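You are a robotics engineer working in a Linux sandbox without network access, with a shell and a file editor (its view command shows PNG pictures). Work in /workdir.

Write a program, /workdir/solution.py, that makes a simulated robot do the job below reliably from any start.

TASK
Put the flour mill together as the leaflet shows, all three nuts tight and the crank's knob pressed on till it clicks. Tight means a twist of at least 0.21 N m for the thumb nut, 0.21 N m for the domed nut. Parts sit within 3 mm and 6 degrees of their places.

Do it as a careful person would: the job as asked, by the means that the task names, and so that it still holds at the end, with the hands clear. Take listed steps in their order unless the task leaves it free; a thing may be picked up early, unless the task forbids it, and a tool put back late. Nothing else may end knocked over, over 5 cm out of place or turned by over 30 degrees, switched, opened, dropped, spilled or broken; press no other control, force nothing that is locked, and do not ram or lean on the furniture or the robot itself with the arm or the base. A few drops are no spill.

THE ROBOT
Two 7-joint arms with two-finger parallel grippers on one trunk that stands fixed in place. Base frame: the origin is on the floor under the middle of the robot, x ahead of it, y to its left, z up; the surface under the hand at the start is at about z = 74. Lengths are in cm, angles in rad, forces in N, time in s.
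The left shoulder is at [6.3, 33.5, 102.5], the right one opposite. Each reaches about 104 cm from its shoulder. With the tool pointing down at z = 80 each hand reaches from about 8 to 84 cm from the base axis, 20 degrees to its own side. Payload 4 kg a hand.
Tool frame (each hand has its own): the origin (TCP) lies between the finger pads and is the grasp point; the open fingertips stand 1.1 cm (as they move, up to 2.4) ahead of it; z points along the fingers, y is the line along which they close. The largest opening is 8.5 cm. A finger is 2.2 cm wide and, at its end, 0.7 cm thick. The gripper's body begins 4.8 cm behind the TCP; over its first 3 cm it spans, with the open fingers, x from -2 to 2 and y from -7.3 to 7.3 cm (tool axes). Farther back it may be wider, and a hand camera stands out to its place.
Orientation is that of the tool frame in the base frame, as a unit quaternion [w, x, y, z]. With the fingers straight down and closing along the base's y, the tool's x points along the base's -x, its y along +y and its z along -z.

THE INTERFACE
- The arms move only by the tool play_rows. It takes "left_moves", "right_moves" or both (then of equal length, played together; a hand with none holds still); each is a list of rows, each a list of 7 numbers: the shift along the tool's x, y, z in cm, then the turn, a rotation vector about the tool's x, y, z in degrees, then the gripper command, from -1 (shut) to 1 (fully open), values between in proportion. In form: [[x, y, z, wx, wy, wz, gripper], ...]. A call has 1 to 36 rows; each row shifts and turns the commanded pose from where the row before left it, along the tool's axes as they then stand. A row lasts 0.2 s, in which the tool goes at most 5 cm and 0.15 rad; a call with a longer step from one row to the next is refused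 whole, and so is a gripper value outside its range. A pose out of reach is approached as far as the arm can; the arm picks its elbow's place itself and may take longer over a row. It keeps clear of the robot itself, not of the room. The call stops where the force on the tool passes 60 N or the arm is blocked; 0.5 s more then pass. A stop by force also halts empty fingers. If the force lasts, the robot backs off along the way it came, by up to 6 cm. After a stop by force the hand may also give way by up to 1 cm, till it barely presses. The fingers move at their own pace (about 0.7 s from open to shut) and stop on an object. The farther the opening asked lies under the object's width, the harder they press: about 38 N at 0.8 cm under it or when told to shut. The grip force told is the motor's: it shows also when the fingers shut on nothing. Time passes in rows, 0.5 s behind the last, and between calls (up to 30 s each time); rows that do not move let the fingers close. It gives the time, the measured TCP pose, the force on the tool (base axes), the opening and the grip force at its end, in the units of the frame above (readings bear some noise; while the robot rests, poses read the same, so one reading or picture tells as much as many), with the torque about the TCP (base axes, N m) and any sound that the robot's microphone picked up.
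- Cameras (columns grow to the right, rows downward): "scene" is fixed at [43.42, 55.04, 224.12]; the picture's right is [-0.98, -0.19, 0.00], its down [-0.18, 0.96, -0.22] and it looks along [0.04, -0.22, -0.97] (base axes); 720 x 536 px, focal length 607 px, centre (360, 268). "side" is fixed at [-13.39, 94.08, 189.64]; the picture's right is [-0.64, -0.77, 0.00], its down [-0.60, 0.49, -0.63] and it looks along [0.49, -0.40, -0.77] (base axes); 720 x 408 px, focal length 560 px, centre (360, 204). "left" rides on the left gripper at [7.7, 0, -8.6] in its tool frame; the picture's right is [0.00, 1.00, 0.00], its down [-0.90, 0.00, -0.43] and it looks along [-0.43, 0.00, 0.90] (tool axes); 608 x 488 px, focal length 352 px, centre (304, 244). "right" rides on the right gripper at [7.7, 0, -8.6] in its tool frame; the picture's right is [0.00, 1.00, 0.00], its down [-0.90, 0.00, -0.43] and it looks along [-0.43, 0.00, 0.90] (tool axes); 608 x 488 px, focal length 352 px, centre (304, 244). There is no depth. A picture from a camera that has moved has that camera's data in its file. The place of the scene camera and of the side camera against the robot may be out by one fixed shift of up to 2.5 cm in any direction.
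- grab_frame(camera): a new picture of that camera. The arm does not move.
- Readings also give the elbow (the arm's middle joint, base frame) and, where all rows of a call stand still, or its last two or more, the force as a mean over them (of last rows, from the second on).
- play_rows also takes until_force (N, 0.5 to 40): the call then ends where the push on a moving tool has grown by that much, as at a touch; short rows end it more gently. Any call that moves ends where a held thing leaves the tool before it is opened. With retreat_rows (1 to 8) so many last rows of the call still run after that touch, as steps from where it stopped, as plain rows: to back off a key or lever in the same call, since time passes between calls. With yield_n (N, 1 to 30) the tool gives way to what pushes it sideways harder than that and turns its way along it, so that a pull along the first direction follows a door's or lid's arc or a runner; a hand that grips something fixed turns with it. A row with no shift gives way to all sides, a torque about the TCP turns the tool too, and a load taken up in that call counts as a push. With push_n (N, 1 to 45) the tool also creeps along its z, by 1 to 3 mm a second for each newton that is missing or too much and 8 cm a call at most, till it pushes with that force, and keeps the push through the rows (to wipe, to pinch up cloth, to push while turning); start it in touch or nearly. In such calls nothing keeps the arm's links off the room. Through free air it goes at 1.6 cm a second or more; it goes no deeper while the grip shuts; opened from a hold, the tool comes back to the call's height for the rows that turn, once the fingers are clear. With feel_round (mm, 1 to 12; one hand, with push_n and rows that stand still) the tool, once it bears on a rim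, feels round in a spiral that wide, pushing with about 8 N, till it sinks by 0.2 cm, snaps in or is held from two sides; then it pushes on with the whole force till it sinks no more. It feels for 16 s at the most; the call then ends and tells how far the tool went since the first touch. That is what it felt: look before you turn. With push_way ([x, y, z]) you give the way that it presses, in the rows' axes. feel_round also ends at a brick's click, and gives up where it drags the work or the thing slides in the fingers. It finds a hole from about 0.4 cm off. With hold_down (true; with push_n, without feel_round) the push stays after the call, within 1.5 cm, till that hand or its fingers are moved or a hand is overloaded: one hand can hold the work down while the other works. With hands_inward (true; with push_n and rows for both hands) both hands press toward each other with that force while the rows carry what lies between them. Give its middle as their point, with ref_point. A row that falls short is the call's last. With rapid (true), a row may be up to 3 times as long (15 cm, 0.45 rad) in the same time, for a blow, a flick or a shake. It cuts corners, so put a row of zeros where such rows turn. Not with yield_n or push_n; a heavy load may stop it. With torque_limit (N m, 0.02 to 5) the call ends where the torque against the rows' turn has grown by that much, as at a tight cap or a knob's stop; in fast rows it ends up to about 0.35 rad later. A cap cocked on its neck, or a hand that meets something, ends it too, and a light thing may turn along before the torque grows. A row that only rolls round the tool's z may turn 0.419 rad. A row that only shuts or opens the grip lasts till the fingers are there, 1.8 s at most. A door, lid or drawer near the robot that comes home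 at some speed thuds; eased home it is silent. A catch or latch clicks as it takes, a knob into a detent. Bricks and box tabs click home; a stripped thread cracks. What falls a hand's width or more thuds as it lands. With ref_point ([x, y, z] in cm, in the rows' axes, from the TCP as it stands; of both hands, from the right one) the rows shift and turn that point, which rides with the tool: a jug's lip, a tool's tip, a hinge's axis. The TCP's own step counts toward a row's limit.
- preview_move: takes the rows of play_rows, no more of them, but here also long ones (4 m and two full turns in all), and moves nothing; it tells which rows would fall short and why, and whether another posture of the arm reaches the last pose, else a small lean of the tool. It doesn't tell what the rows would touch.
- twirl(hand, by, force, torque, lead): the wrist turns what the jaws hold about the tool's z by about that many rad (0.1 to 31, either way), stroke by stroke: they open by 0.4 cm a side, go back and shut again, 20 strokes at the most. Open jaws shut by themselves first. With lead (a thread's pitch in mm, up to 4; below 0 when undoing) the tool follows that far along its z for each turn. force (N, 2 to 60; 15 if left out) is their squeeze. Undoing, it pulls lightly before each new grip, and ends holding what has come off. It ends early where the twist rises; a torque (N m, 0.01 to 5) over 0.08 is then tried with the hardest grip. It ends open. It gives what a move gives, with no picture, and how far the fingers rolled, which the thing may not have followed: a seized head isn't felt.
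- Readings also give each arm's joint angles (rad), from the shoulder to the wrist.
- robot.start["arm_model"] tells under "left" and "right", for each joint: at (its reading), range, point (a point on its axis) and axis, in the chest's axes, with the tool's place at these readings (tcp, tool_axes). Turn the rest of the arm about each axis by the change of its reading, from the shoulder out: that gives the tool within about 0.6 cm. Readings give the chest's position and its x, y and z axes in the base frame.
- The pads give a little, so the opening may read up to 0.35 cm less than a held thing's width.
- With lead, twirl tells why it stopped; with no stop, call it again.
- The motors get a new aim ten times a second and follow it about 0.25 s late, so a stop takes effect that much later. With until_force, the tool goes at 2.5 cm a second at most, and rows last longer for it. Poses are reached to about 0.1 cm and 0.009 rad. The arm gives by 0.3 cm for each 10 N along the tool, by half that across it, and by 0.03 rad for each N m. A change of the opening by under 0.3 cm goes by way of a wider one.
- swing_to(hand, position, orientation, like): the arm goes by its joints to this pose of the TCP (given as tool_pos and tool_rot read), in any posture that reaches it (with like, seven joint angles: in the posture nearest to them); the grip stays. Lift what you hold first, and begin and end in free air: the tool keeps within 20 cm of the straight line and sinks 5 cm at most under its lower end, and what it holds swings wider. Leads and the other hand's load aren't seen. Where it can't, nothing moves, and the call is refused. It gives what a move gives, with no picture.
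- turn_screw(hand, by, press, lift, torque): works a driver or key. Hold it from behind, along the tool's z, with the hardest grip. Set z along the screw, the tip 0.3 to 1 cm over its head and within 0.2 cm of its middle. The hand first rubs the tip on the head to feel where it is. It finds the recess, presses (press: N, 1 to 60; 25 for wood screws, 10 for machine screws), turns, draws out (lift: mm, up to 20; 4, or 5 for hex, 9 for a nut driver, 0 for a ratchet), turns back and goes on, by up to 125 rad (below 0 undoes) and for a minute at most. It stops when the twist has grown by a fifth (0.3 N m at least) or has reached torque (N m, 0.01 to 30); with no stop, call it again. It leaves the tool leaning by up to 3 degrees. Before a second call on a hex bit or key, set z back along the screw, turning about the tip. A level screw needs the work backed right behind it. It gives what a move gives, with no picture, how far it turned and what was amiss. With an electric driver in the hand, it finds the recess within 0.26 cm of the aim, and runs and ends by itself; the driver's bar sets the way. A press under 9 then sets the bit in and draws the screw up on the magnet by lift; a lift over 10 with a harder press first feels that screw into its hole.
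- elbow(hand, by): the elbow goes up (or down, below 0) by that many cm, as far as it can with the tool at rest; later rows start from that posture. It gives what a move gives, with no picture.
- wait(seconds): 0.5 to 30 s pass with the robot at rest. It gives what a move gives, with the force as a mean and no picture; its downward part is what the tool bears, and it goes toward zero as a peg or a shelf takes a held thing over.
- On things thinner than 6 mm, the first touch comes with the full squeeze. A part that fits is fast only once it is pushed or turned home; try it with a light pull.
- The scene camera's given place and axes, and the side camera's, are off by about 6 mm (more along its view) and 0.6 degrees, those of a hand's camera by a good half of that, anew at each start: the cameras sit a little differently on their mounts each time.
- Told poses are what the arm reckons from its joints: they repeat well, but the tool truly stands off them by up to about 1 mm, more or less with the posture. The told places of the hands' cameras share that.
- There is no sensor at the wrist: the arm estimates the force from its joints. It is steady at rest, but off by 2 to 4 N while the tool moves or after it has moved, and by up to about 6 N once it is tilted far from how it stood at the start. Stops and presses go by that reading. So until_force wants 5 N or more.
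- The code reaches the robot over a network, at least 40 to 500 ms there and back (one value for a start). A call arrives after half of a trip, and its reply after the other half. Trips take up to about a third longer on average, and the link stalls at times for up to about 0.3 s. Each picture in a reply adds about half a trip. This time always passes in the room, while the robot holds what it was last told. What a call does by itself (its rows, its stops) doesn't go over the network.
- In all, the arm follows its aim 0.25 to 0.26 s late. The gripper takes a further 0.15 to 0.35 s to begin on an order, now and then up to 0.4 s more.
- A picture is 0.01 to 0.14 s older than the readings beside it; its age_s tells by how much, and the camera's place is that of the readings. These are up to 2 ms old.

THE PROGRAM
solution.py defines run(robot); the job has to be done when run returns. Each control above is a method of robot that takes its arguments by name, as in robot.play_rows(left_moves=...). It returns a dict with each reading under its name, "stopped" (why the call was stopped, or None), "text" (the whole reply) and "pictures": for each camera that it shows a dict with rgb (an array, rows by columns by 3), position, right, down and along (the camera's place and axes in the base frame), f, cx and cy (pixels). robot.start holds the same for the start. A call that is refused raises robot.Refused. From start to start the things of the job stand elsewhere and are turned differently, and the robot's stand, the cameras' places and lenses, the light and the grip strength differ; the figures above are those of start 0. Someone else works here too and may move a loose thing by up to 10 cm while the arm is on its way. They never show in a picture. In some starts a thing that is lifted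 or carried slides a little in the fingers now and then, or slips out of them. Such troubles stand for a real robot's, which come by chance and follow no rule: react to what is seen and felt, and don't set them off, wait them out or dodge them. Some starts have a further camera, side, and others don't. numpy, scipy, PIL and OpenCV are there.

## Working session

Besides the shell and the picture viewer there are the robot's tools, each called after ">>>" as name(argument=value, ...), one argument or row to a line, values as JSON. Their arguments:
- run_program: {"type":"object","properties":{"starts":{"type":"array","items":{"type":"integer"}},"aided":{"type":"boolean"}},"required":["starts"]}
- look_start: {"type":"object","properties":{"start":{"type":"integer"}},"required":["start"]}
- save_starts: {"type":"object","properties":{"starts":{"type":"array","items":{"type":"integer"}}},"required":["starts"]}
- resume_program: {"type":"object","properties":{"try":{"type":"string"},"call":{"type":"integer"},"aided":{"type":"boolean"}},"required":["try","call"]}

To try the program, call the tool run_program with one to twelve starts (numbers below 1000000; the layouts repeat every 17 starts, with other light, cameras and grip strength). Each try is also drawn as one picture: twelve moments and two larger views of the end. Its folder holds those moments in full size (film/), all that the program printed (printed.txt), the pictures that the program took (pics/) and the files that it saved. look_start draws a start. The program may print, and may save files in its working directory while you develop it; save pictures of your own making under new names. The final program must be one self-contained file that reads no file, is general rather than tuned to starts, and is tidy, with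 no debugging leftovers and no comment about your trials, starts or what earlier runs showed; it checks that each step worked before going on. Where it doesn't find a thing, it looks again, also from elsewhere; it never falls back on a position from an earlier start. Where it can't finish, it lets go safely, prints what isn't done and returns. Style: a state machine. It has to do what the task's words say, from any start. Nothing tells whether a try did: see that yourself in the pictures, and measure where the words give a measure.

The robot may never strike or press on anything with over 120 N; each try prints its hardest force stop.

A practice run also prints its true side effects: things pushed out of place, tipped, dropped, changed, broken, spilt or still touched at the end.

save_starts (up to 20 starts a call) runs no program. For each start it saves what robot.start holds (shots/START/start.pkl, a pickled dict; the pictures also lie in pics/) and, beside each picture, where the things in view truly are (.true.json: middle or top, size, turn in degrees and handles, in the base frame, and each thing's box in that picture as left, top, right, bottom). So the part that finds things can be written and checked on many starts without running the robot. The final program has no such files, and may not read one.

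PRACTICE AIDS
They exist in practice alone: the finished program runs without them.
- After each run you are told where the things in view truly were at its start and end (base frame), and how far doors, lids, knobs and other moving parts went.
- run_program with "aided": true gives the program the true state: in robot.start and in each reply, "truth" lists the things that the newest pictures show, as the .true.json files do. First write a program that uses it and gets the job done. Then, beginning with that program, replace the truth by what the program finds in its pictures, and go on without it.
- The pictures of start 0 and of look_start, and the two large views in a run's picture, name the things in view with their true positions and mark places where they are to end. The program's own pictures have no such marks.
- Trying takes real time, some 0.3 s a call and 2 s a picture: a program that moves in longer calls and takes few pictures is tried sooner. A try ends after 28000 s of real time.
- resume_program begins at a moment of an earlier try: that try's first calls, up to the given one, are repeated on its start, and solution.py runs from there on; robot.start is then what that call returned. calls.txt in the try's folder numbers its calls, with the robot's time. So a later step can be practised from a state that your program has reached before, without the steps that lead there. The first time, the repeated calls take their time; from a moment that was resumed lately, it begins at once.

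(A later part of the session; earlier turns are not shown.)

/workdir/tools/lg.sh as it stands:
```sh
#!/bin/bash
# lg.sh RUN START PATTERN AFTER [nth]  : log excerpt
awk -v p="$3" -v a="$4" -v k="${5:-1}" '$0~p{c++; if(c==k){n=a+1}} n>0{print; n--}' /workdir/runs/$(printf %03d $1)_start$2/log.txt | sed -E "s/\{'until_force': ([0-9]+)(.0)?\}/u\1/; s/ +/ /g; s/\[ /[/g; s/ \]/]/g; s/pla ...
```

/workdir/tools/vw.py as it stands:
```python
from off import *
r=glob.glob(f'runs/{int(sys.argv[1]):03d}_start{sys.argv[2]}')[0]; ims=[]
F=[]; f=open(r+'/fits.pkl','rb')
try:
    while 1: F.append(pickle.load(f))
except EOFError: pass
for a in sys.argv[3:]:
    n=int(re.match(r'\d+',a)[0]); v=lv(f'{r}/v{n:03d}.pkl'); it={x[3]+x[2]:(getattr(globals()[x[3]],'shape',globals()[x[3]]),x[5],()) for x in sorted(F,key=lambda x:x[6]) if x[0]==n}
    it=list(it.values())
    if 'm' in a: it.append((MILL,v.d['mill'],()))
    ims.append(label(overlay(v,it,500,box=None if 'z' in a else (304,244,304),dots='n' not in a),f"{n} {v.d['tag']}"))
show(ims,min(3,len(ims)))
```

>>> run_program(
  starts=[49,101,136,205,308,411,514,617,720,823],
  aided=false,
)

```text
start 49: the program ran to its end; ended at 2248 s after 727 calls; force stops 0; side effects: none; picture: runs/015_start49/film.png
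truly, at the start (base frame, cm): flour drawer middle [58.6, 39.7, 76.9], turned -90.0 degrees; flour drawer middle [58.6, 48.9, 76.9], turned -90.0 degrees; bronze bearing middle [68.9, -14.1, 75.2], turned 165.0 degrees; spindle middle [61.0, 5.3, 84.8], turned -90.0 degrees; lower millstone middle [54.9, 67.5, 75.8], turned 131.0 degrees; feed worm middle [38.6, 47.6, 76.7], turned 93.0 degrees; upper millstone middle [52.5, 59.0, 76.0], turned -90.0 degrees; stone case middle [43.4, 67.7, 77.7], turned 169.0 degrees; hopper middle [44.5, 40.5, 78.7], turned -90.0 degrees; black pillar middle [61.0, -2.0, 81.1], turned -90.0 degrees; black pillar middle [61.0, -8.8, 81.1], turned -90.0 degrees; bridge bar middle [41.7, -5.5, 76.5], turned -90.0 degrees; white bush middle [70.9, 4.8, 75.3], turned 91.0 degrees; crank middle [48.2, 0.6, 77.8], turned -90.0 degrees; thumb nut middle [54.2, -9.3, 75.9], turned -93.0 degrees; thumb nut middle [69.8, -4.1, 74.7], turned 21.0 degrees
truly, at the end (base frame, cm): flour drawer middle [55.9, 17.9, 77.9], turned -90.0 degrees; flour drawer middle [55.9, 27.2, 77.9], turned -90.0 degrees; bronze bearing middle [58.3, 22.6, 81.8], turned -115.0 degrees; spindle middle [58.3, 22.5, 90.4], turned -90.0 degrees; lower millstone middle [58.3, 22.6, 84.3], turned 91.0 degrees; feed worm middle [58.3, 22.5, 86.7], turned -179.0 degrees; upper millstone middle [58.3, 22.6, 86.0], turned -147.0 degrees; stone case middle [58.3, 22.5, 84.9], turned -12.0 degrees; hopper middle [58.3, 22.4, 90.5], turned -87.0 degrees; black pillar middle [58.3, 30.0, 88.1], turned -48.0 degrees; black pillar middle [58.3, 15.0, 88.1], turned 40.0 degrees; bridge bar middle [58.3, 22.5, 94.5], turned -90.0 degrees; white bush middle [58.3, 22.4,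 95.7], turned 111.0 degrees; crank middle [58.4, 17.7, 99.0], turned -89.0 degrees; thumb nut middle [58.3, 30.1, 95.8], turned -67.0 degrees; thumb nut middle [58.3, 15.1, 95.8], turned -42.0 degrees
insert, knob: it does not go on
The mill is put together.

start 101: the program ran to its end; ended at 1797 s after 600 calls; force stops 0; side effects: none; picture: runs/015_start101/film.png
truly, at the start (base frame, cm): flour drawer middle [69.3, 31.5, 75.7], turned 179.0 degrees; flour drawer middle [58.6, 53.9, 76.9], turned -90.0 degrees; bronze bearing middle [64.9, -12.3, 76.4], turned 8.0 degrees; spindle middle [61.0, 10.3, 84.8], turned -90.0 degrees; lower millstone middle [46.4, 69.3, 76.1], turned 71.0 degrees; feed worm middle [38.9, 60.8, 76.7], turned 162.0 degrees; upper millstone middle [55.0, 73.6, 75.4], turned -134.0 degrees; stone case middle [44.5, 56.5, 77.9], turned -90.0 degrees; hopper middle [44.5, 45.5, 78.7], turned -90.0 degrees; black pillar middle [61.0, 3.0, 81.1], turned -90.0 degrees; black pillar middle [61.0, -3.8, 81.1], turned -90.0 degrees; bridge bar middle [41.7, -0.5, 76.5], turned -90.0 degrees; white bush middle [53.0, -3.3, 76.7], turned 19.0 degrees; crank middle [48.2, 5.6, 77.8], turned -90.0 degrees; thumb nut middle [70.9, -4.0, 74.7], turned 167.0 degrees; thumb nut middle [42.1, 12.5, 75.9], turned 128.0 degrees
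truly, at the end (base frame, cm): flour drawer middle [56.0, 22.8, 77.9], turned -90.0 degrees; flour drawer middle [55.9, 32.2, 77.9], turned -90.0 degrees; bronze bearing middle [58.3, 27.6, 81.8], turned 34.0 degrees; spindle middle [58.3, 27.5, 90.4], turned -90.0 degrees; lower millstone middle [58.3, 27.6, 84.3], turned 90.0 degrees; feed worm middle [58.3, 27.6, 86.7], turned -90.0 degrees; upper millstone middle [58.2, 27.6, 86.0], turned 169.0 degrees; stone case middle [58.2, 27.5, 84.9], turned -1.0 degrees; hopper middle [58.2, 27.5, 90.5], turned -101.0 degrees; black pillar middle [58.3, 20.0, 88.1], turned -75.0 degrees; black pillar middle [58.3, 35.0, 88.1], turned -37.0 degrees; bridge bar middle [58.3, 27.5, 94.5], turned -90.0 degrees; white bush middle [58.3, 27.4, 95.7], turned 70.0 degrees; crank middle [58.4, 22.7, 99.1], turned -90.0 degrees; thumb nut middle [58.3, 20.0, 95.8], turned 43.0 degrees; thumb nut middle [58.3, 35.0, 95.8], turned 96.0 degrees
The mill is put together.

start 136: the program ran to its end; ended at 2402 s after 765 calls; force stops 0; side effects: none; picture: runs/015_start136/film.png
truly, at the start (base frame, cm): flour drawer middle [58.6, 39.7, 76.9], turned -90.0 degrees; flour drawer middle [58.6, 48.9, 76.9], turned -90.0 degrees; bronze bearing middle [45.0, 13.2, 76.4], turned 59.0 degrees; spindle middle [61.0, 5.3, 84.8], turned -90.0 degrees; lower millstone middle [51.3, 67.0, 75.9], turned 48.0 degrees; feed worm middle [44.7, 68.9, 75.5], turned 130.0 degrees; upper millstone middle [62.1, 65.2, 76.0], turned 32.0 degrees; stone case middle [44.5, 51.5, 77.9], turned -90.0 degrees; hopper middle [44.5, 40.5, 78.7], turned -90.0 degrees; black pillar middle [61.0, -2.0, 81.1], turned -90.0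 degrees; black pillar middle [61.0, -8.8, 81.1], turned -90.0 degrees; bridge bar middle [41.7, -5.5, 76.5], turned -90.0 degrees; white bush middle [63.7, -19.0, 76.7], turned -157.0 degrees; crank middle [48.2, 0.6, 77.8], turned -90.0 degrees; thumb nut middle [50.9, -25.2, 74.7], turned 114.0 degrees; thumb nut middle [38.4, 16.1, 75.9], turned 0.0 degrees
truly, at the end (base frame, cm): flour drawer middle [56.0, 27.2, 77.9], turned -90.0 degrees; flour drawer middle [56.0, 17.9, 77.9], turned -90.0 degrees; bronze bearing middle [58.4, 22.6, 81.8], turned 30.0 degrees; spindle middle [58.4, 22.5, 90.4], turned -91.0 degrees; lower millstone middle [58.4, 22.6, 84.3], turned -91.0 degrees; feed worm middle [58.4, 22.6, 86.7], turned -1.0 degrees; upper millstone middle [58.4, 22.5, 86.0], turned 28.0 degrees; stone case middle [58.4, 22.5, 84.9], turned 14.0 degrees; hopper middle [58.4, 22.5, 90.5], turned -106.0 degrees; black pillar middle [58.4, 30.0, 88.1], turned -56.0 degrees; black pillar middle [58.4, 15.0, 88.1], turned 39.0 degrees; bridge bar middle [58.4, 22.5, 94.5], turned -91.0 degrees; white bush middle [58.4, 22.4, 95.7], turned -104.0 degrees; crank middle [58.4, 17.7, 99.1], turned -91.0 degrees; thumb nut middle [58.3, 15.0, 95.8], turned 48.0 degrees; thumb nut middle [58.4, 30.0, 95.8], turned 40.0 degrees
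pick, lower millstone: the left hand stopped short
The lower millstone has left the fingers.
carry, feed worm: the left arm stopped short
The feed worm has left the fingers.
carry, crank: the left arm stopped short
The crank has left the fingers.
The mill is put together.

start 205: the program ran to its end; ended at 1404 s after 610 calls; force stops 0; side effects: none; picture: runs/015_start205/film.png
truly, at the start (base frame, cm): flour drawer middle [53.6, 49.7, 76.9], turned -90.0 degrees; flour drawer middle [53.6, 58.9, 76.9], turned -90.0 degrees; bronze bearing middle [55.7, -15.7, 75.2], turned 177.0 degrees; spindle middle [56.0, 15.3, 84.8], turned -90.0 degrees; lower millstone middle [54.4, 77.6, 75.7], turned 62.0 degrees; feed worm middle [47.0, 77.9, 75.5], turned 125.0 degrees; upper millstone middle [47.5, 69.0, 76.0], turned -90.0 degrees; stone case middle [37.5, 74.1, 77.9], turned -14.0 degrees; hopper middle [39.5, 50.5, 78.7], turned -90.0 degrees; black pillar middle [56.0, 8.0, 81.1], turned -90.0 degrees; black pillar middle [56.0, 1.2, 81.1], turned -90.0 degrees; bridge bar middle [36.7, 4.5, 76.5], turned -90.0 degrees; white bush middle [51.4, -10.2, 76.7], turned -52.0 degrees; crank middle [62.4, 36.8, 75.8], turned 89.0 degrees; thumb nut middle [46.0, 18.9, 75.9], turned -161.0 degrees; thumb nut middle [60.2, -2.5, 75.9], turned 75.0 degrees
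truly, at the end (base frame, cm): flour drawer middle [50.9, 27.7, 77.9], turned -90.0 degrees; flour drawer middle [51.0, 37.2, 77.9], turned -90.0 degrees; bronze bearing middle [53.3, 32.5, 81.8], turned -142.0 degrees; spindle middle [53.4, 32.5, 90.4], turned -89.0 degrees; lower millstone middle [38.2, 32.6, 76.1], turned 60.0 degrees; feed worm middle [47.0, 77.9, 75.5], turned 125.0 degrees; upper millstone middle [47.5, 69.0, 76.0], turned -90.0 degrees; stone case middle [37.5, 74.1, 77.9], turned -14.0 degrees; hopper middle [39.5, 50.5, 78.7], turned -90.0 degrees; black pillar middle [56.0, 8.0, 81.1], turned -90.0 degrees; black pillar middle [56.0, 1.2, 81.1], turned -90.0 degrees; bridge bar middle [36.7, 4.5, 76.5], turned -90.0 degrees; white bush middle [51.4, -10.2, 76.7], turned -52.0 degrees; crank middle [62.4, 36.8, 75.8], turned 89.0 degrees; thumb nut middle [46.0, 18.9, 75.9], turned -161.0 degrees; thumb nut middle [60.2, -2.5, 75.9], turned 75.0 degrees
approach, lower millstone: it is no longer where it was
approach, lower millstone: it is no longer where it was
search, lower millstone: it is nowhere to be seen
approach, lower millstone: it lies the other way up
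search, lower millstone: it is nowhere to be seen
search, lower millstone: it is nowhere to be seen
search, lower millstone: it is nowhere to be seen
search, lower millstone: it is nowhere to be seen
approach, lower millstone: it is no longer where it was
search, lower millstone: it is nowhere to be seen
Not done: lower millstone, feed worm, upper millstone, stone case, hopper, pillar, pillar, bridge bar, bush, thumb nut, thumb nut, crank, domed nut, knob

start 308: the program ran to its end; ended at 2527 s after 830 calls; force stops 0; side effects: none; picture: runs/015_start308/film.png
truly, at the start (base frame, cm): flour drawer middle [48.6, 49.7, 76.9], turned -90.0 degrees; flour drawer middle [48.6, 58.9, 76.9], turned -90.0 degrees; bronze bearing middle [33.1, -8.8, 76.4], turned -64.0 degrees; spindle middle [51.0, 15.3, 84.8], turned -90.0 degrees; lower millstone middle [50.7, 78.2, 75.6], turned 146.0 degrees; feed worm middle [29.7, 43.2, 76.7], turned 156.0 degrees; upper millstone middle [28.9, 74.5, 76.0], turned 108.0 degrees; stone case middle [37.9, 75.9, 77.9], turned 153.0 degrees; hopper middle [34.5, 50.5, 78.7], turned -90.0 degrees; black pillar middle [51.0, 8.0, 81.1], turned -90.0 degrees; black pillar middle [51.0, 1.2, 81.1], turned -90.0 degrees; bridge bar middle [31.7, 4.5, 76.5], turned -90.0 degrees; white bush middle [60.8, -7.0, 75.3], turned 95.0 degrees; crank middle [28.6, 24.3, 77.0], turned -95.0 degrees; thumb nut middle [38.0, 11.4, 75.9], turned -147.0 degrees; thumb nut middle [57.5, 18.9, 74.7], turned 170.0 degrees
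truly, at the end (base frame, cm): flour drawer middle [46.0, 27.8, 77.9], turned -90.0 degrees; flour drawer middle [46.0, 37.2, 77.9], turned -90.0 degrees; bronze bearing middle [48.3, 32.6, 81.8], turned -10.0 degrees; spindle middle [48.3, 32.6, 90.4], turned -90.0 degrees; lower millstone middle [48.3, 32.6, 84.3], turned 180.0 degrees; feed worm middle [48.3, 32.6, 86.7], turned 90.0 degrees; upper millstone middle [48.1, 32.7, 86.0], turned -179.0 degrees; stone case middle [48.2, 32.6, 84.9], turned 34.0 degrees; hopper middle [48.2, 32.7, 90.5], turned -106.0 degrees; black pillar middle [48.3, 40.0, 88.1], turned -52.0 degrees; black pillar middle [48.3, 25.1, 88.1], turned -52.0 degrees; bridge bar middle [48.3, 32.5, 94.5], turned -90.0 degrees; white bush middle [48.3, 32.6, 95.7], turned -35.0 degrees; crank middle [48.4, 28.0, 99.2], turned -89.0 degrees; thumb nut middle [48.3, 25.1, 95.8], turned 175.0 degrees; thumb nut middle [48.3, 40.1, 95.8], turned 131.0 degrees
pick, drawer: it does not sit in the fingers as it should
approach, drawer: it is no longer where it was
set_down, drawer: the left arm stopped short
set_down, drawer: the left arm stopped short
approach, knob: it is no longer where it was
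The mill is put together.

start 411: the program ran to its end; ended at 1873 s after 642 calls; force stops 0; side effects: none; picture: runs/015_start411/film.png
truly, at the start (base frame, cm): flour drawer middle [53.6, 44.7, 76.9], turned -90.0 degrees; flour drawer middle [53.6, 53.9, 76.9], turned -90.0 degrees; bronze bearing middle [61.7, -9.8, 75.2], turned 98.0 degrees; spindle middle [56.0, 10.3, 84.8], turned -90.0 degrees; lower millstone middle [55.6, 68.3, 76.1], turned -113.0 degrees; feed worm middle [33.7, 33.2, 76.7], turned -147.0 degrees; upper millstone middle [45.0, 74.1, 74.8], turned 159.0 degrees; stone case middle [39.5, 56.5, 77.9], turned -90.0 degrees; hopper middle [39.5, 45.5, 78.7], turned -90.0 degrees; black pillar middle [56.0, 3.0, 81.1], turned -90.0 degrees; black pillar middle [56.0, -3.8, 81.1], turned -90.0 degrees; bridge bar middle [36.7, -0.5, 76.5], turned -90.0 degrees; white bush middle [51.4, 7.8, 76.7], turned 2.0 degrees; crank middle [63.0, 9.6, 76.4], turned -75.0 degrees; thumb nut middle [42.9, -12.5, 75.9], turned -114.0 degrees; thumb nut middle [32.4, 25.0, 75.9], turned 125.0 degrees
truly, at the end (base frame, cm): flour drawer middle [51.0, 32.3, 77.9], turned -90.0 degrees; flour drawer middle [51.0, 22.8, 77.9], turned -90.0 degrees; bronze bearing middle [53.3, 27.6, 81.8], turned 144.0 degrees; spindle middle [53.3, 27.4, 90.4], turned -90.0 degrees; lower millstone middle [53.4, 27.5, 84.3], turned 0.0 degrees; feed worm middle [53.4, 27.5, 86.7], turned -180.0 degrees; upper millstone middle [53.5, 27.6, 86.0], turned 77.0 degrees; stone case middle [53.5, 27.5, 84.9], turned 86.0 degrees; hopper middle [53.6, 27.5, 90.5], turned -64.0 degrees; black pillar middle [53.4, 20.0, 88.1], turned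 -97.0 degrees; black pillar middle [53.4, 35.0, 88.1], turned -60.0 degrees; bridge bar middle [53.3, 27.5, 94.5], turned -90.0 degrees; white bush middle [53.3, 27.4, 95.7], turned 52.0 degrees; crank middle [53.4, 22.7, 99.1], turned -90.0 degrees; thumb nut middle [53.3, 35.0, 95.8], turned -95.0 degrees; thumb nut middle [53.3, 20.0, 95.8], turned -162.0 degrees
check, lower millstone: it is not in its place
pick, domed nut: the fingers missed it
The mill is put together.

start 514: the program ran to its end; ended at 1818 s after 594 calls; force stops 0; side effects: none; picture: runs/015_start514/film.png
truly, at the start (base frame, cm): flour drawer middle [58.6, 39.7, 76.9], turned -90.0 degrees; flour drawer middle [58.6, 48.9, 76.9], turned -90.0 degrees; bronze bearing middle [55.2, -26.0, 75.2], turned 36.0 degrees; spindle middle [61.0, 5.3, 84.8], turned -90.0 degrees; lower millstone middle [61.0, 68.9, 74.9], turned -142.0 degrees; feed worm middle [37.2, 63.0, 76.7], turned -23.0 degrees; upper millstone middle [49.6, 67.2, 75.7], turned 79.0 degrees; stone case middle [44.5, 51.5, 77.9], turned -90.0 degrees; hopper middle [44.5, 40.5, 78.7], turned -90.0 degrees; black pillar middle [61.0, -2.0, 81.1], turned -90.0 degrees; black pillar middle [61.0, -8.8, 81.1], turned -90.0 degrees; bridge bar middle [41.7, -5.5, 76.5], turned -90.0 degrees; white bush middle [49.5, -11.7, 76.7], turned -109.0 degrees; crank middle [69.6, -5.1, 76.4], turned -133.0 degrees; thumb nut middle [38.5, 11.1, 75.9], turned 110.0 degrees; thumb nut middle [65.5, -19.0, 75.9], turned -32.0 degrees
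truly, at the end (base frame, cm): flour drawer middle [55.9, 17.8, 77.9], turned -90.0 degrees; flour drawer middle [55.9, 27.3, 77.9], turned -90.0 degrees; bronze bearing middle [58.3, 22.6, 81.8], turned 114.0 degrees; spindle middle [58.3, 22.5, 90.4], turned -90.0 degrees; lower millstone middle [58.2, 22.6, 84.3], turned -90.0 degrees; feed worm middle [58.2, 22.6, 86.7], turned -180.0 degrees; upper millstone middle [58.3, 22.6, 86.0], turned 17.0 degrees; stone case middle [58.3, 22.6, 84.9], turned -61.0 degrees; hopper middle [58.3, 22.5, 90.5], turned -128.0 degrees; black pillar middle [58.3, 15.0, 88.1], turned -105.0 degrees; black pillar middle [58.3, 30.0, 88.1], turned -143.0 degrees; bridge bar middle [58.3, 22.5, 94.5], turned -90.0 degrees; white bush middle [58.3, 22.5, 95.7], turned -54.0 degrees; crank middle [58.3, 17.7, 99.1], turned -90.0 degrees; thumb nut middle [58.3, 15.0, 95.8], turned 84.0 degrees; thumb nut middle [58.3, 30.0, 95.8], turned -106.0 degrees
The mill is put together.

start 617: the program ran to its end; ended at 1872 s after 603 calls; force stops 0; side effects: none; picture: runs/015_start617/film.png
truly, at the start (base frame, cm): flour drawer middle [63.6, 39.7, 76.9], turned -90.0 degrees; flour drawer middle [63.6, 48.9, 76.9], turned -90.0 degrees; bronze bearing middle [75.3, -16.8, 75.2], turned 52.0 degrees; spindle middle [66.0, 5.3, 84.8], turned -90.0 degrees; lower millstone middle [49.7, 68.0, 75.6], turned 15.0 degrees; feed worm middle [66.0, 69.0, 75.5], turned -145.0 degrees; upper millstone middle [57.8, 63.8, 76.0], turned 36.0 degrees; stone case middle [49.5, 51.5, 77.9], turned -90.0 degrees; hopper middle [49.5, 40.5, 78.7], turned -90.0 degrees; black pillar middle [66.0, -2.0, 81.1],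 turned -90.0 degrees; black pillar middle [66.0, -8.8, 81.1], turned -90.0 degrees; bridge bar middle [46.7, -5.5, 76.5], turned -90.0 degrees; white bush middle [59.3, -13.0, 76.7], turned -113.0 degrees; crank middle [53.2, 0.6, 77.8], turned -90.0 degrees; thumb nut middle [75.8, 17.3, 74.7], turned 110.0 degrees; thumb nut middle [43.1, 21.4, 75.9], turned 167.0 degrees
truly, at the end (base frame, cm): flour drawer middle [61.0, 17.9, 77.9], turned -90.0 degrees; flour drawer middle [61.0, 27.3, 77.9], turned -90.0 degrees; bronze bearing middle [63.4, 22.5, 81.8], turned 81.0 degrees; spindle middle [63.4, 22.4, 90.4], turned -91.0 degrees; lower millstone middle [63.4, 22.4, 84.3], turned -90.0 degrees; feed worm middle [63.4, 22.4, 86.7], turned 180.0 degrees; upper millstone middle [63.4, 22.4, 86.0], turned 22.0 degrees; stone case middle [63.4, 22.5, 84.9], turned -73.0 degrees; hopper middle [63.3, 22.5, 90.5], turned -122.0 degrees; black pillar middle [63.4, 15.0, 88.1], turned -82.0 degrees; black pillar middle [63.3, 30.0, 88.1], turned -153.0 degrees; bridge bar middle [63.4, 22.5, 94.5], turned -90.0 degrees; white bush middle [63.4, 22.5, 95.7], turned -98.0 degrees; crank middle [63.4, 17.8, 99.2], turned -91.0 degrees; thumb nut middle [63.3, 15.0, 95.8], turned 111.0 degrees; thumb nut middle [63.3, 30.0, 95.8], turned 152.0 degrees
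pick, upper millstone: the left hand stopped short
The upper millstone has left the fingers.
The mill is put together.

start 720: the program ran to its end; ended at 2559 s after 830 calls; force stops 0; side effects: none; picture: runs/015_start720/film.png
truly, at the start (base frame, cm): flour drawer middle [58.6, 39.7, 76.9], turned -90.0 degrees; flour drawer middle [58.6, 48.9, 76.9], turned -90.0 degrees; bronze bearing middle [43.3, -18.5, 76.4], turned -5.0 degrees; spindle middle [61.0, 5.3, 84.8], turned -90.0 degrees; lower millstone middle [51.9, 67.4, 75.8], turned 27.0 degrees; feed worm middle [37.1, 58.1, 76.7], turned -104.0 degrees; upper millstone middle [52.5, 59.0, 76.0], turned -90.0 degrees; stone case middle [44.5, 51.5, 77.9], turned -90.0 degrees; hopper middle [44.5, 40.5, 78.7], turned -90.0 degrees; black pillar middle [61.0, -2.0, 81.1], turned -90.0 degrees; black pillar middle [61.0, -8.8, 81.1], turned -90.0 degrees; bridge bar middle [41.7, -5.5, 76.5], turned -90.0 degrees; white bush middle [43.4, 6.6, 76.7], turned -10.0 degrees; crank middle [48.2, 0.6, 77.8], turned -90.0 degrees; thumb nut middle [67.4, 25.9, 74.7], turned 0.0 degrees; thumb nut middle [70.0, 16.2, 74.7], turned -9.0 degrees
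truly, at the end (base frame, cm): flour drawer middle [56.0, 27.2, 77.9], turned -90.0 degrees; flour drawer middle [55.9, 17.7, 77.9], turned -90.0 degrees; spindle middle [58.3, 22.4, 90.4], turned -92.0 degrees; lower millstone middle [58.3, 22.5, 84.3], turned -92.0 degrees; feed worm middle [58.3, 22.5, 86.7], turned -2.0 degrees; upper millstone middle [58.2, 22.5, 86.0], turned -21.0 degrees; stone case middle [58.2, 22.4, 84.9], turned 14.0 degrees; hopper middle [58.2, 22.5, 90.5], turned -115.0 degrees; black pillar middle [58.3, 15.0, 88.1], turned -63.0 degrees; black pillar middle [58.3, 29.9, 88.1], turned -11.0 degrees; bridge bar middle [58.3, 22.5, 94.5], turned -90.0 degrees; white bush middle [58.3, 22.4, 95.7], turned -31.0 degrees; crank middle [58.3, 17.7, 99.1], turned -92.0 degrees; thumb nut middle [58.3, 15.0, 95.8], turned -129.0 degrees; thumb nut middle [58.3, 30.0, 95.8], turned 4.0 degrees; domed nut middle [58.3, 22.3, 99.8], turned -38.0 degrees
approach, drawer: it is no longer where it was
pick, drawer: the left hand stopped short
carry, bearing: the left arm stopped short
The bearing has left the fingers.
pick, bearing: it is no longer between the fingers
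The bearing has left the fingers.
insert, hopper: it does not go on
The mill is put together.

start 823: the program ran to its end; ended at 929 s after 404 calls; force stops 0; side effects: none; picture: runs/015_start823/film.png
truly, at the start (base frame, cm): flour drawer middle [58.6, 39.7, 76.9], turned -90.0 degrees; flour drawer middle [58.6, 48.9, 76.9], turned -90.0 degrees; bronze bearing middle [52.3, -8.8, 76.4], turned 135.0 degrees; spindle middle [61.0, 5.3, 84.8], turned -90.0 degrees; lower millstone middle [57.4, 68.7, 75.5], turned -148.0 degrees; feed worm middle [38.6, 54.2, 76.7], turned -58.0 degrees; upper millstone middle [41.3, 68.3, 75.5], turned 40.0 degrees; stone case middle [44.5, 51.5, 77.9], turned -90.0 degrees; hopper middle [44.5, 40.5, 78.7], turned -90.0 degrees; black pillar middle [61.0, -2.0, 81.1], turned -90.0 degrees; black pillar middle [61.0, -8.8, 81.1], turned -90.0 degrees; bridge bar middle [41.7, -5.5, 76.5], turned -90.0 degrees; white bush middle [68.3, -4.5, 75.3], turned 90.0 degrees; crank middle [70.5, 3.1, 75.8], turned -43.0 degrees; thumb nut middle [55.2, -24.0, 74.7], turned -129.0 degrees; thumb nut middle [50.7, 0.9, 75.9], turned 149.0 degrees
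truly, at the end (base frame, cm): flour drawer middle [58.2, 43.0, 76.9], turned 0.0 degrees; flour drawer middle [56.0, 27.1, 77.9], turned -90.0 degrees; bronze bearing middle [52.3, -8.8, 76.4], turned 135.0 degrees; spindle middle [61.0, 5.3, 84.8], turned -90.0 degrees; lower millstone middle [57.4, 68.7, 75.5], turned -148.0 degrees; feed worm middle [38.6, 54.2, 76.7], turned -58.0 degrees; upper millstone middle [41.3, 68.4, 75.5], turned 40.0 degrees; stone case middle [44.5, 51.5, 77.9], turned -90.0 degrees; hopper middle [44.5, 40.5, 78.7], turned -90.0 degrees; black pillar middle [61.0, -2.0, 81.1], turned -90.0 degrees; black pillar middle [61.0, -8.8, 81.1], turned -90.0 degrees; bridge bar middle [41.7, -5.5, 76.5], turned -90.0 degrees; white bush middle [68.3, -4.5, 75.3], turned 90.0 degrees; crank middle [70.5, 3.1, 75.8], turned -43.0 degrees; thumb nut middle [55.2, -24.0, 74.7], turned -129.0 degrees; thumb nut middle [50.7, 0.9, 75.9], turned 149.0 degrees
carry, drawer: the left arm stopped short
The drawer has left the fingers.
pick, drawer: the left hand stopped short
The drawer has left the fingers.
check, drawer: it is not in its place
check, drawer: it is not in its place
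check, drawer: it is not in its place
insert, drawer: it does not go on
insert, drawer: it does not go on
carry, drawer: the hand has no room to put it there
insert, drawer: it does not go on
carry, drawer: the hand has no room to put it there
Not done: drawer, drawer, bearing, spindle, lower millstone, feed worm, upper millstone, stone case, hopper, pillar, pillar, bridge bar, bush, thumb nut, thumb nut, crank, domed nut, knob
```

```bash
cd /workdir; awk '/^APPROACH lower/{f=1} f' runs/015_start205/log.txt | grep -E "^[A-Z!]|move |found lower|seen lower|likeness|fit measure|approach" | cut -c1-170 | head -60; grep "found lower" runs/015_start205/log.txt | head -1; grep -A8 "^APPROACH lower" runs/015_start205/log.txt | grep "look v" | cut -c1-120
```

```text
APPROACH lower millstone cpu 80 
    fit measure LOWER_STONE sup 0.85 c [ 1.13 45.08 75.72] d [ 0.01 -0.05  0.01] rot [-0.6  1.1 -0.2] yaw 64.5 tilt 23.6
    fit measure LOWER_STONE sup 0.85 c [ 1.13 45.07 75.71] d [0.01 0.05 0.  ] rot [-0.6  1.1 -0.2] yaw 64.5 tilt 23.6
    likeness 0.86
    move left cost 11.4 fam (0, 0, 25, 1.15) w 4.75 spin 30 open 7.0 -> (array([-15.02,   0.02,  75.2 ]), 60, 0)
PICK lower millstone cpu 83 
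SET_DOWN lower millstone cpu 84 
CHOOSE lower millstone cpu 85 {'wswing_to': 246, 'wgrab_frame': 41, 'wplay_rows': 235}
APPROACH lower millstone cpu 85 
    fit measure LOWER_STONE sup 0.86 c [-15.     0.07  76.1 ] d [ 0.02  0.05 -0.  ] rot [0. 0. 1.] yaw 61.0 tilt 0.0
    fit measure LOWER_STONE sup 0.86 c [-15.     0.07  76.1 ] d [ 0.03  0.05 -0.  ] rot [0.  0.  1.8] yaw 59.7 tilt 0.0
    likeness 0.28
!! SETBACK approach lower millstone it is no longer where it was
RECOVER lower millstone cpu 86 
SEARCH lower millstone cpu 86 
    seen lower millstone 0.39 [12.9  1.4 76.4] t132 | 0.29 [14.6 -0.3 76.4] t90 | 0.22 [14.8 -0.4 76.5] t90 |
    found lower millstone (array([12.91,  1.38, 76.43]), 132)
CHOOSE lower millstone cpu 96 {'wswing_to': 274, 'wgrab_frame': 45, 'wplay_rows': 237}
APPROACH lower millstone cpu 96 
    fit measure LOWER_STONE sup 0.07 c [12.88  1.37 76.43] d [-0.03 -0.01 -0.  ] rot [ 0.1 -0.6 -0. ] yaw 179.6 tilt 131.6
    fit measure LOWER_STONE sup 0.11 c [13.52  1.29 76.42] d [ 0.01  0.02 -0.  ] rot [0.7 0.8 0.5] yaw 163.7 tilt 132.9
    likeness 0.05
!! SETBACK approach lower millstone it is no longer where it was
RECOVER lower millstone cpu 101 
SEARCH lower millstone cpu 101 
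    seen lower millstone 0.16 [10.5 13.7 76.3] t86 | 0.14 [12.1 14.1 74.9] t0 | 0.14 [ 10.2 -23.5  75.2] t8 |
    seen lower millstone 0.22 [-11.3  47.   76.1] t91 | 0.21 [-9.9 45.1 77.3] t96 | 0.19 [-7.8 46.6 76.3] t91 |
!! SETBACK search lower millstone it is nowhere to be seen
RECOVER lower millstone cpu 145 
SEARCH lower millstone cpu 145 
    seen lower millstone 0.42 [-15.    0.1  76.1] t0 | 0.39 [-15.    0.1  76.1] t180 | 0.39 [-15.3   0.2  75.8] t2 |
    found lower millstone (array([-15.02,   0.06,  76.1 ]), 180)
CHOOSE lower millstone cpu 154 {'wswing_to': 403, 'wgrab_frame': 66, 'wplay_rows': 239}
APPROACH lower millstone cpu 154 
    fit measure LOWER_STONE sup 0.85 c [-15.     0.11  76.08] d [ 0.02  0.05 -0.01] rot [-0.4  0.6  5.1] yaw -133.5 tilt 179.5
    fit measure LOWER_STONE sup 0.85 c [-15.     0.11  76.08] d [ 0.01 -0.05 -0.01] rot [-0.5  0.3  1.1] yaw 177.6 tilt 179.7
    likeness 0.86
!! SETBACK approach lower millstone it lies the other way up
RECOVER lower millstone cpu 159 
SEARCH lower millstone cpu 159 
    seen lower millstone 0.78 [-15.    0.1  76. ] t0 | 0.77 [-15.    0.1  76. ] t0 | 0.71 [-15.    0.1  76. ] t180 |
    seen lower millstone 0.22 [-11.   46.4  75.6] t12 | 0.21 [-9.9 45.1 77.2] t96 | 0.21 [-11.2  47.   76.1] t88 |
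!! SETBACK search lower millstone it is nowhere to be seen
RECOVER lower millstone cpu 192 
SEARCH lower millstone cpu 192 
    seen lower millstone 0.67 [-15.    0.1  76.1] t1 | 0.66 [-15.    0.1  76.1] t1 | 0.66 [-15.    0.1  76.1] t179 |
    seen lower millstone 0.21 [-9.9 45.1 77.3] t96 | 0.20 [-12.1  46.6  76.7] t100 | 0.18 [-9.8 46.5 75.2] t9 |
!! SETBACK search lower millstone it is nowhere to be seen
RECOVER lower millstone cpu 228 
SEARCH lower millstone cpu 228 
    seen lower millstone 0.76 [-15.1   0.1  76. ] t0 | 0.72 [-15.1   0.1  76. ] t0 | 0.69 [-15.1   0.1  76. ] t180 |
    seen lower millstone 0.20 [-9.9 45.1 77.3] t95 | 0.19 [-13.8 -47.   76.4] t90 | 0.19 [-9.9 46.4 75.6] t10 |
!! SETBACK search lower millstone it is nowhere to be seen
RECOVER lower millstone cpu 263 
SEARCH lower millstone cpu 263 
    seen lower millstone 0.53 [-15.    0.1  76.1] t1 | 0.51 [-15.    0.1  76.1] t179 | 0.50 [-15.    0.1  76.1] t0 |
    seen lower millstone 0.19 [-9.8 46.4 75.6] t10 | 0.19 [-11.4  46.3  75.6] t20 | 0.19 [-11.4  46.8  75.9] t92 |
!! SETBACK search lower millstone it is nowhere to be seen
RECOVER lower millstone cpu 305 
SEARCH lower millstone cpu 305 
    found lower millstone (array([ 1.17, 45.1 , 75.71]), 22)
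  look v41 call 170
  look v44 call 193
  look v75 call 277
  look v191 call 553
```

```bash
cd /workdir && awk '/^APPROACH drawer/{f=1} f' runs/015_start823/log.txt | grep -E "^[A-Z!]|move |found drawer|seen drawer|likeness|look v" | sed -E 's/ +/ /g; s/cpu.*//; s/call [0-9]+//' | awk '/look v/{s=$0; sub(/.*look v[0-9]+/,"",s); if(s==p)next; p=s} {print}' | cut -c1-170 | head -110
```

```text
APPROACH drawer 
 look v21 
 likeness 0.72
 move left cost 1.9 fam (0, 0, 0, 1.15) w 5.6 spin 0 open 7.8 -> None
PICK drawer 
CARRY drawer 
!! SETBACK carry drawer the left arm stopped short
RECOVER drawer 
SEARCH drawer 
 seen drawer 0.69 [-0.1 26.5 76.9] t0 | 0.45 [ 3.9 26.5 76.9] t2 | 0.25 [ 1.7 26.5 76.9] t0 |
 found drawer (array([-0.14, 26.49, 76.95]), 0)
CHOOSE drawer 
APPROACH drawer 
 likeness 0.70
 move left cost 1.7 fam (0, 0, 0, 1.15) w 5.6 spin 0 open 7.8 -> None
PICK drawer 
!! SETBACK pick drawer the left hand stopped short
RECOVER drawer 
SEARCH drawer 
 seen drawer 0.69 [-0.3 26.5 76.9] t0 | 0.27 [-0. 26.5 76.9] t1 | 0.25 [ 1.5 26.5 76.9] t0 |
 seen drawer 0.70 [-0.4 26.5 76.9] t0 | 0.68 [ 0.3 17.2 76.9] t0 | 0.34 [ 2. 17.2 76.9] t1 |
 found drawer (array([-0.38, 26.49, 76.95]), 0)
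CHOOSE drawer 
APPROACH drawer 
 likeness 0.66
 move left cost 2.6 fam (0, 180, 0, 1.15) w 5.6 spin 0 open 7.8 -> None
PICK drawer 
CARRY drawer 
INSERT drawer 
RELEASE drawer 
SHUT drawer 
CHECK drawer 
 likeness 0.00
!! SETBACK check drawer it is not in its place
RECOVER drawer 
SEARCH drawer 
 likeness 0.38
 likeness 0.05
 likeness 0.09
 likeness 0.04
 found drawer (array([-2.41, 4.69, 77.97]), 0)
SHUT drawer 
CHECK drawer 
 likeness 0.00
!! SETBACK check drawer it is not in its place
RECOVER drawer 
SEARCH drawer 
 likeness 0.40
 likeness 0.07
 likeness 0.13
 likeness 0.03
 found drawer (array([-2.39, 4.68, 77.96]), 0)
SHUT drawer 
CHECK drawer 
 likeness 0.00
!! SETBACK check drawer it is not in its place
RECOVER drawer 
SEARCH drawer 
 likeness 0.36
 likeness 0.12
 likeness 0.12
 likeness 0.04
 seen drawer 0.42 [ 8.5 17.3 82.5] t97 | 0.39 [ 2.4 16.5 80.8] t20 | 0.35 [ 8.4 17.8 76.8] t9 |
 seen drawer 0.63 [ 0.2 17.1 76.9] t0 | 0.51 [ 0.2 17.1 76.9] t0 | 0.48 [ 0.2 17. 76.9] t179 |
 found drawer (array([ 0.2 , 17.11, 76.95]), 0)
 found drawer None
CHOOSE drawer 
APPROACH drawer 
 likeness 0.72
 move left cost 4.2 fam (0, 0, 0, 1.15) w 5.6 spin 0 open 6.4 -> None
PICK drawer 
CARRY drawer 
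INSERT drawer 
!! SETBACK insert drawer it does not go on
RECOVER drawer 
SET_DOWN drawer 
CHOOSE drawer 
APPROACH drawer 
 likeness 0.74
 move left cost 1.8 fam (0, 0, 0, 1.15) w 5.6 spin 0 open 7.8 -> None
PICK drawer 
CARRY drawer 
INSERT drawer 
!! SETBACK insert drawer it does not go on
RECOVER drawer 
CARRY drawer 
!! SETBACK carry drawer the hand has no room to put it there
RECOVER drawer 
SET_DOWN drawer 
CHOOSE drawer 
APPROACH drawer 
 likeness 0.66
 move left cost 1.7 fam (0, 0, 0, 1.15) w 5.6 spin 0 open 7.8 -> None
PICK drawer 
CARRY drawer 
INSERT drawer 
!! SETBACK insert drawer it does not go on
RECOVER drawer 
CARRY drawer 
!! SETBACK carry drawer the hand has no room to put it there
RECOVER drawer 
SET_DOWN drawer 
SET_DOWN drawer 
CHOOSE drawer 
FINISH drawer 
```

```bash
cd /workdir && export OMP_NUM_THREADS=1 OPENBLAS_NUM_THREADS=1; W=150 tools/lg.sh 15 823 "^SHUT drawer" 36 | grep -v "swing"; python tools/vw.py 15 205 43n 44n 75n; cp v/a.png v/b.png; n=$(grep -A1 "^CHECK drawer" runs/015_start823/log.txt | grep -o "look v[0-9]*" | head -1 | tr -dc 0-9); python tools/vw.py 15 823 ${n} $((n+1)) $((n+3)); python - <<'E'
import cv2,numpy as np
cv2.imwrite('/workdir/v/a.png',np.vstack([cv2.imread('/workdir/v/b.png')[40:460],cv2.imread('/workdir/v/a.png')[40:460]]))
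E
```

```text
SHUT drawer cpu 106 
 #163 362s l p1 [-9.16 4.55 85.33] F [0 1 1] w 0.0 {'head pan, tilt': [0.363, 0.969]}
 #165 366s l p12 u8 [-15.46 4.76 79.79] F [0 1 1] w 0.0 {'head pan, tilt': [0.363, 0.969]}
 #166 370s l p19 u10 [-9.88 4.66 79.88] F [0 0 1] w 0.0 {'head pan, tilt': [0.363, 0.969]}
 #167 372s l p11 u7 [-9.82 4.59 79.78] F [-1 0 1] w 0.0 TOUCH {'head pan, tilt': [0.363, 0.969]}
 #168 374s l p6 [-15.47 4.66 85.81] F [-1 2 0] w 0.0 {'head pan, tilt': [0.363, 0.969]}
CHECK drawer cpu 106 
 look v55 call 169
 fit track BODY sup 0.34 c [-1.17 -0.01 85.99] d [-0.07 -0.01 -0.] rot [0 0 -0.1] yaw -2.2 tilt 0.0
 fit track BODY sup 0.42 c [-1.45 0.11 85.99] d [-0.04 -0.05 -0.] rot [0 0 -0.2] yaw -0.6 tilt 0.0
 fit measure DRAWER sup 0.00 c [-2.35 4.7 77.95] d [0 0 0.] rot [0 0 0.] yaw -2.1 tilt 0.0
 fit measure DRAWER sup 0.00 c [-2.35 4.7 77.95] d [0 0 0.] rot [0 0 0.] yaw -2.1 tilt 0.0
 likeness 0.00
!! SETBACK check drawer it is not in its place
RECOVER drawer cpu 107 
 #170 376s l p1 [-15. 4.91 85.78] F [-1 1 -1] w 0.99 {'head pan, tilt': [0.363, 0.969]}
SEARCH drawer cpu 107 
 #173 382s l p1 [-10.19 10.34 97.05] F [0 1 -2] w 8.51 {'head pan, tilt': [0.363, 0.969]}
 look v56 call 174
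 look v57 call 177
 look v58 call 181
 fit track BODY sup 0.68 c [-1.17 0.04 85.99] d [-0.07 0.04 0.] rot [0 0 0.3] yaw -0.2 tilt 0.0
 fit track BODY sup 0.69 c [-1.18 0.04 85.99] d [0.02 0.05 0.] rot [0 0 0.] yaw -0.1 tilt 0.0
 fit find_started DRAWER sup 0.38 c [-2.41 4.69 77.97] d [-0.05 -0.01 0.02] rot [0.2 -0.3 0.4] yaw 0.2 tilt 0.3
 fit find_started DRAWER sup 0.12 c [-3.34 4.7 77.95] d [-0.01 -0.02 0.] rot [0.1 -0.2 0.6] yaw 42.4 tilt 0.3
 fit find_started DRAWER sup 0.12 c [-3.4 4.73 77.95] d [0.03 0.01 -0.] rot [0.2 -0.4 -1.8] yaw -2.0 tilt 0.4
 fit find_started DRAWER sup 0.11 c [-4.3 4.75 77.94] d [0.03 0.03 -0.01] rot [-0.4 0.4 0.7] yaw 21.4 tilt 0.5
 likeness 0.38
 likeness 0.05
```

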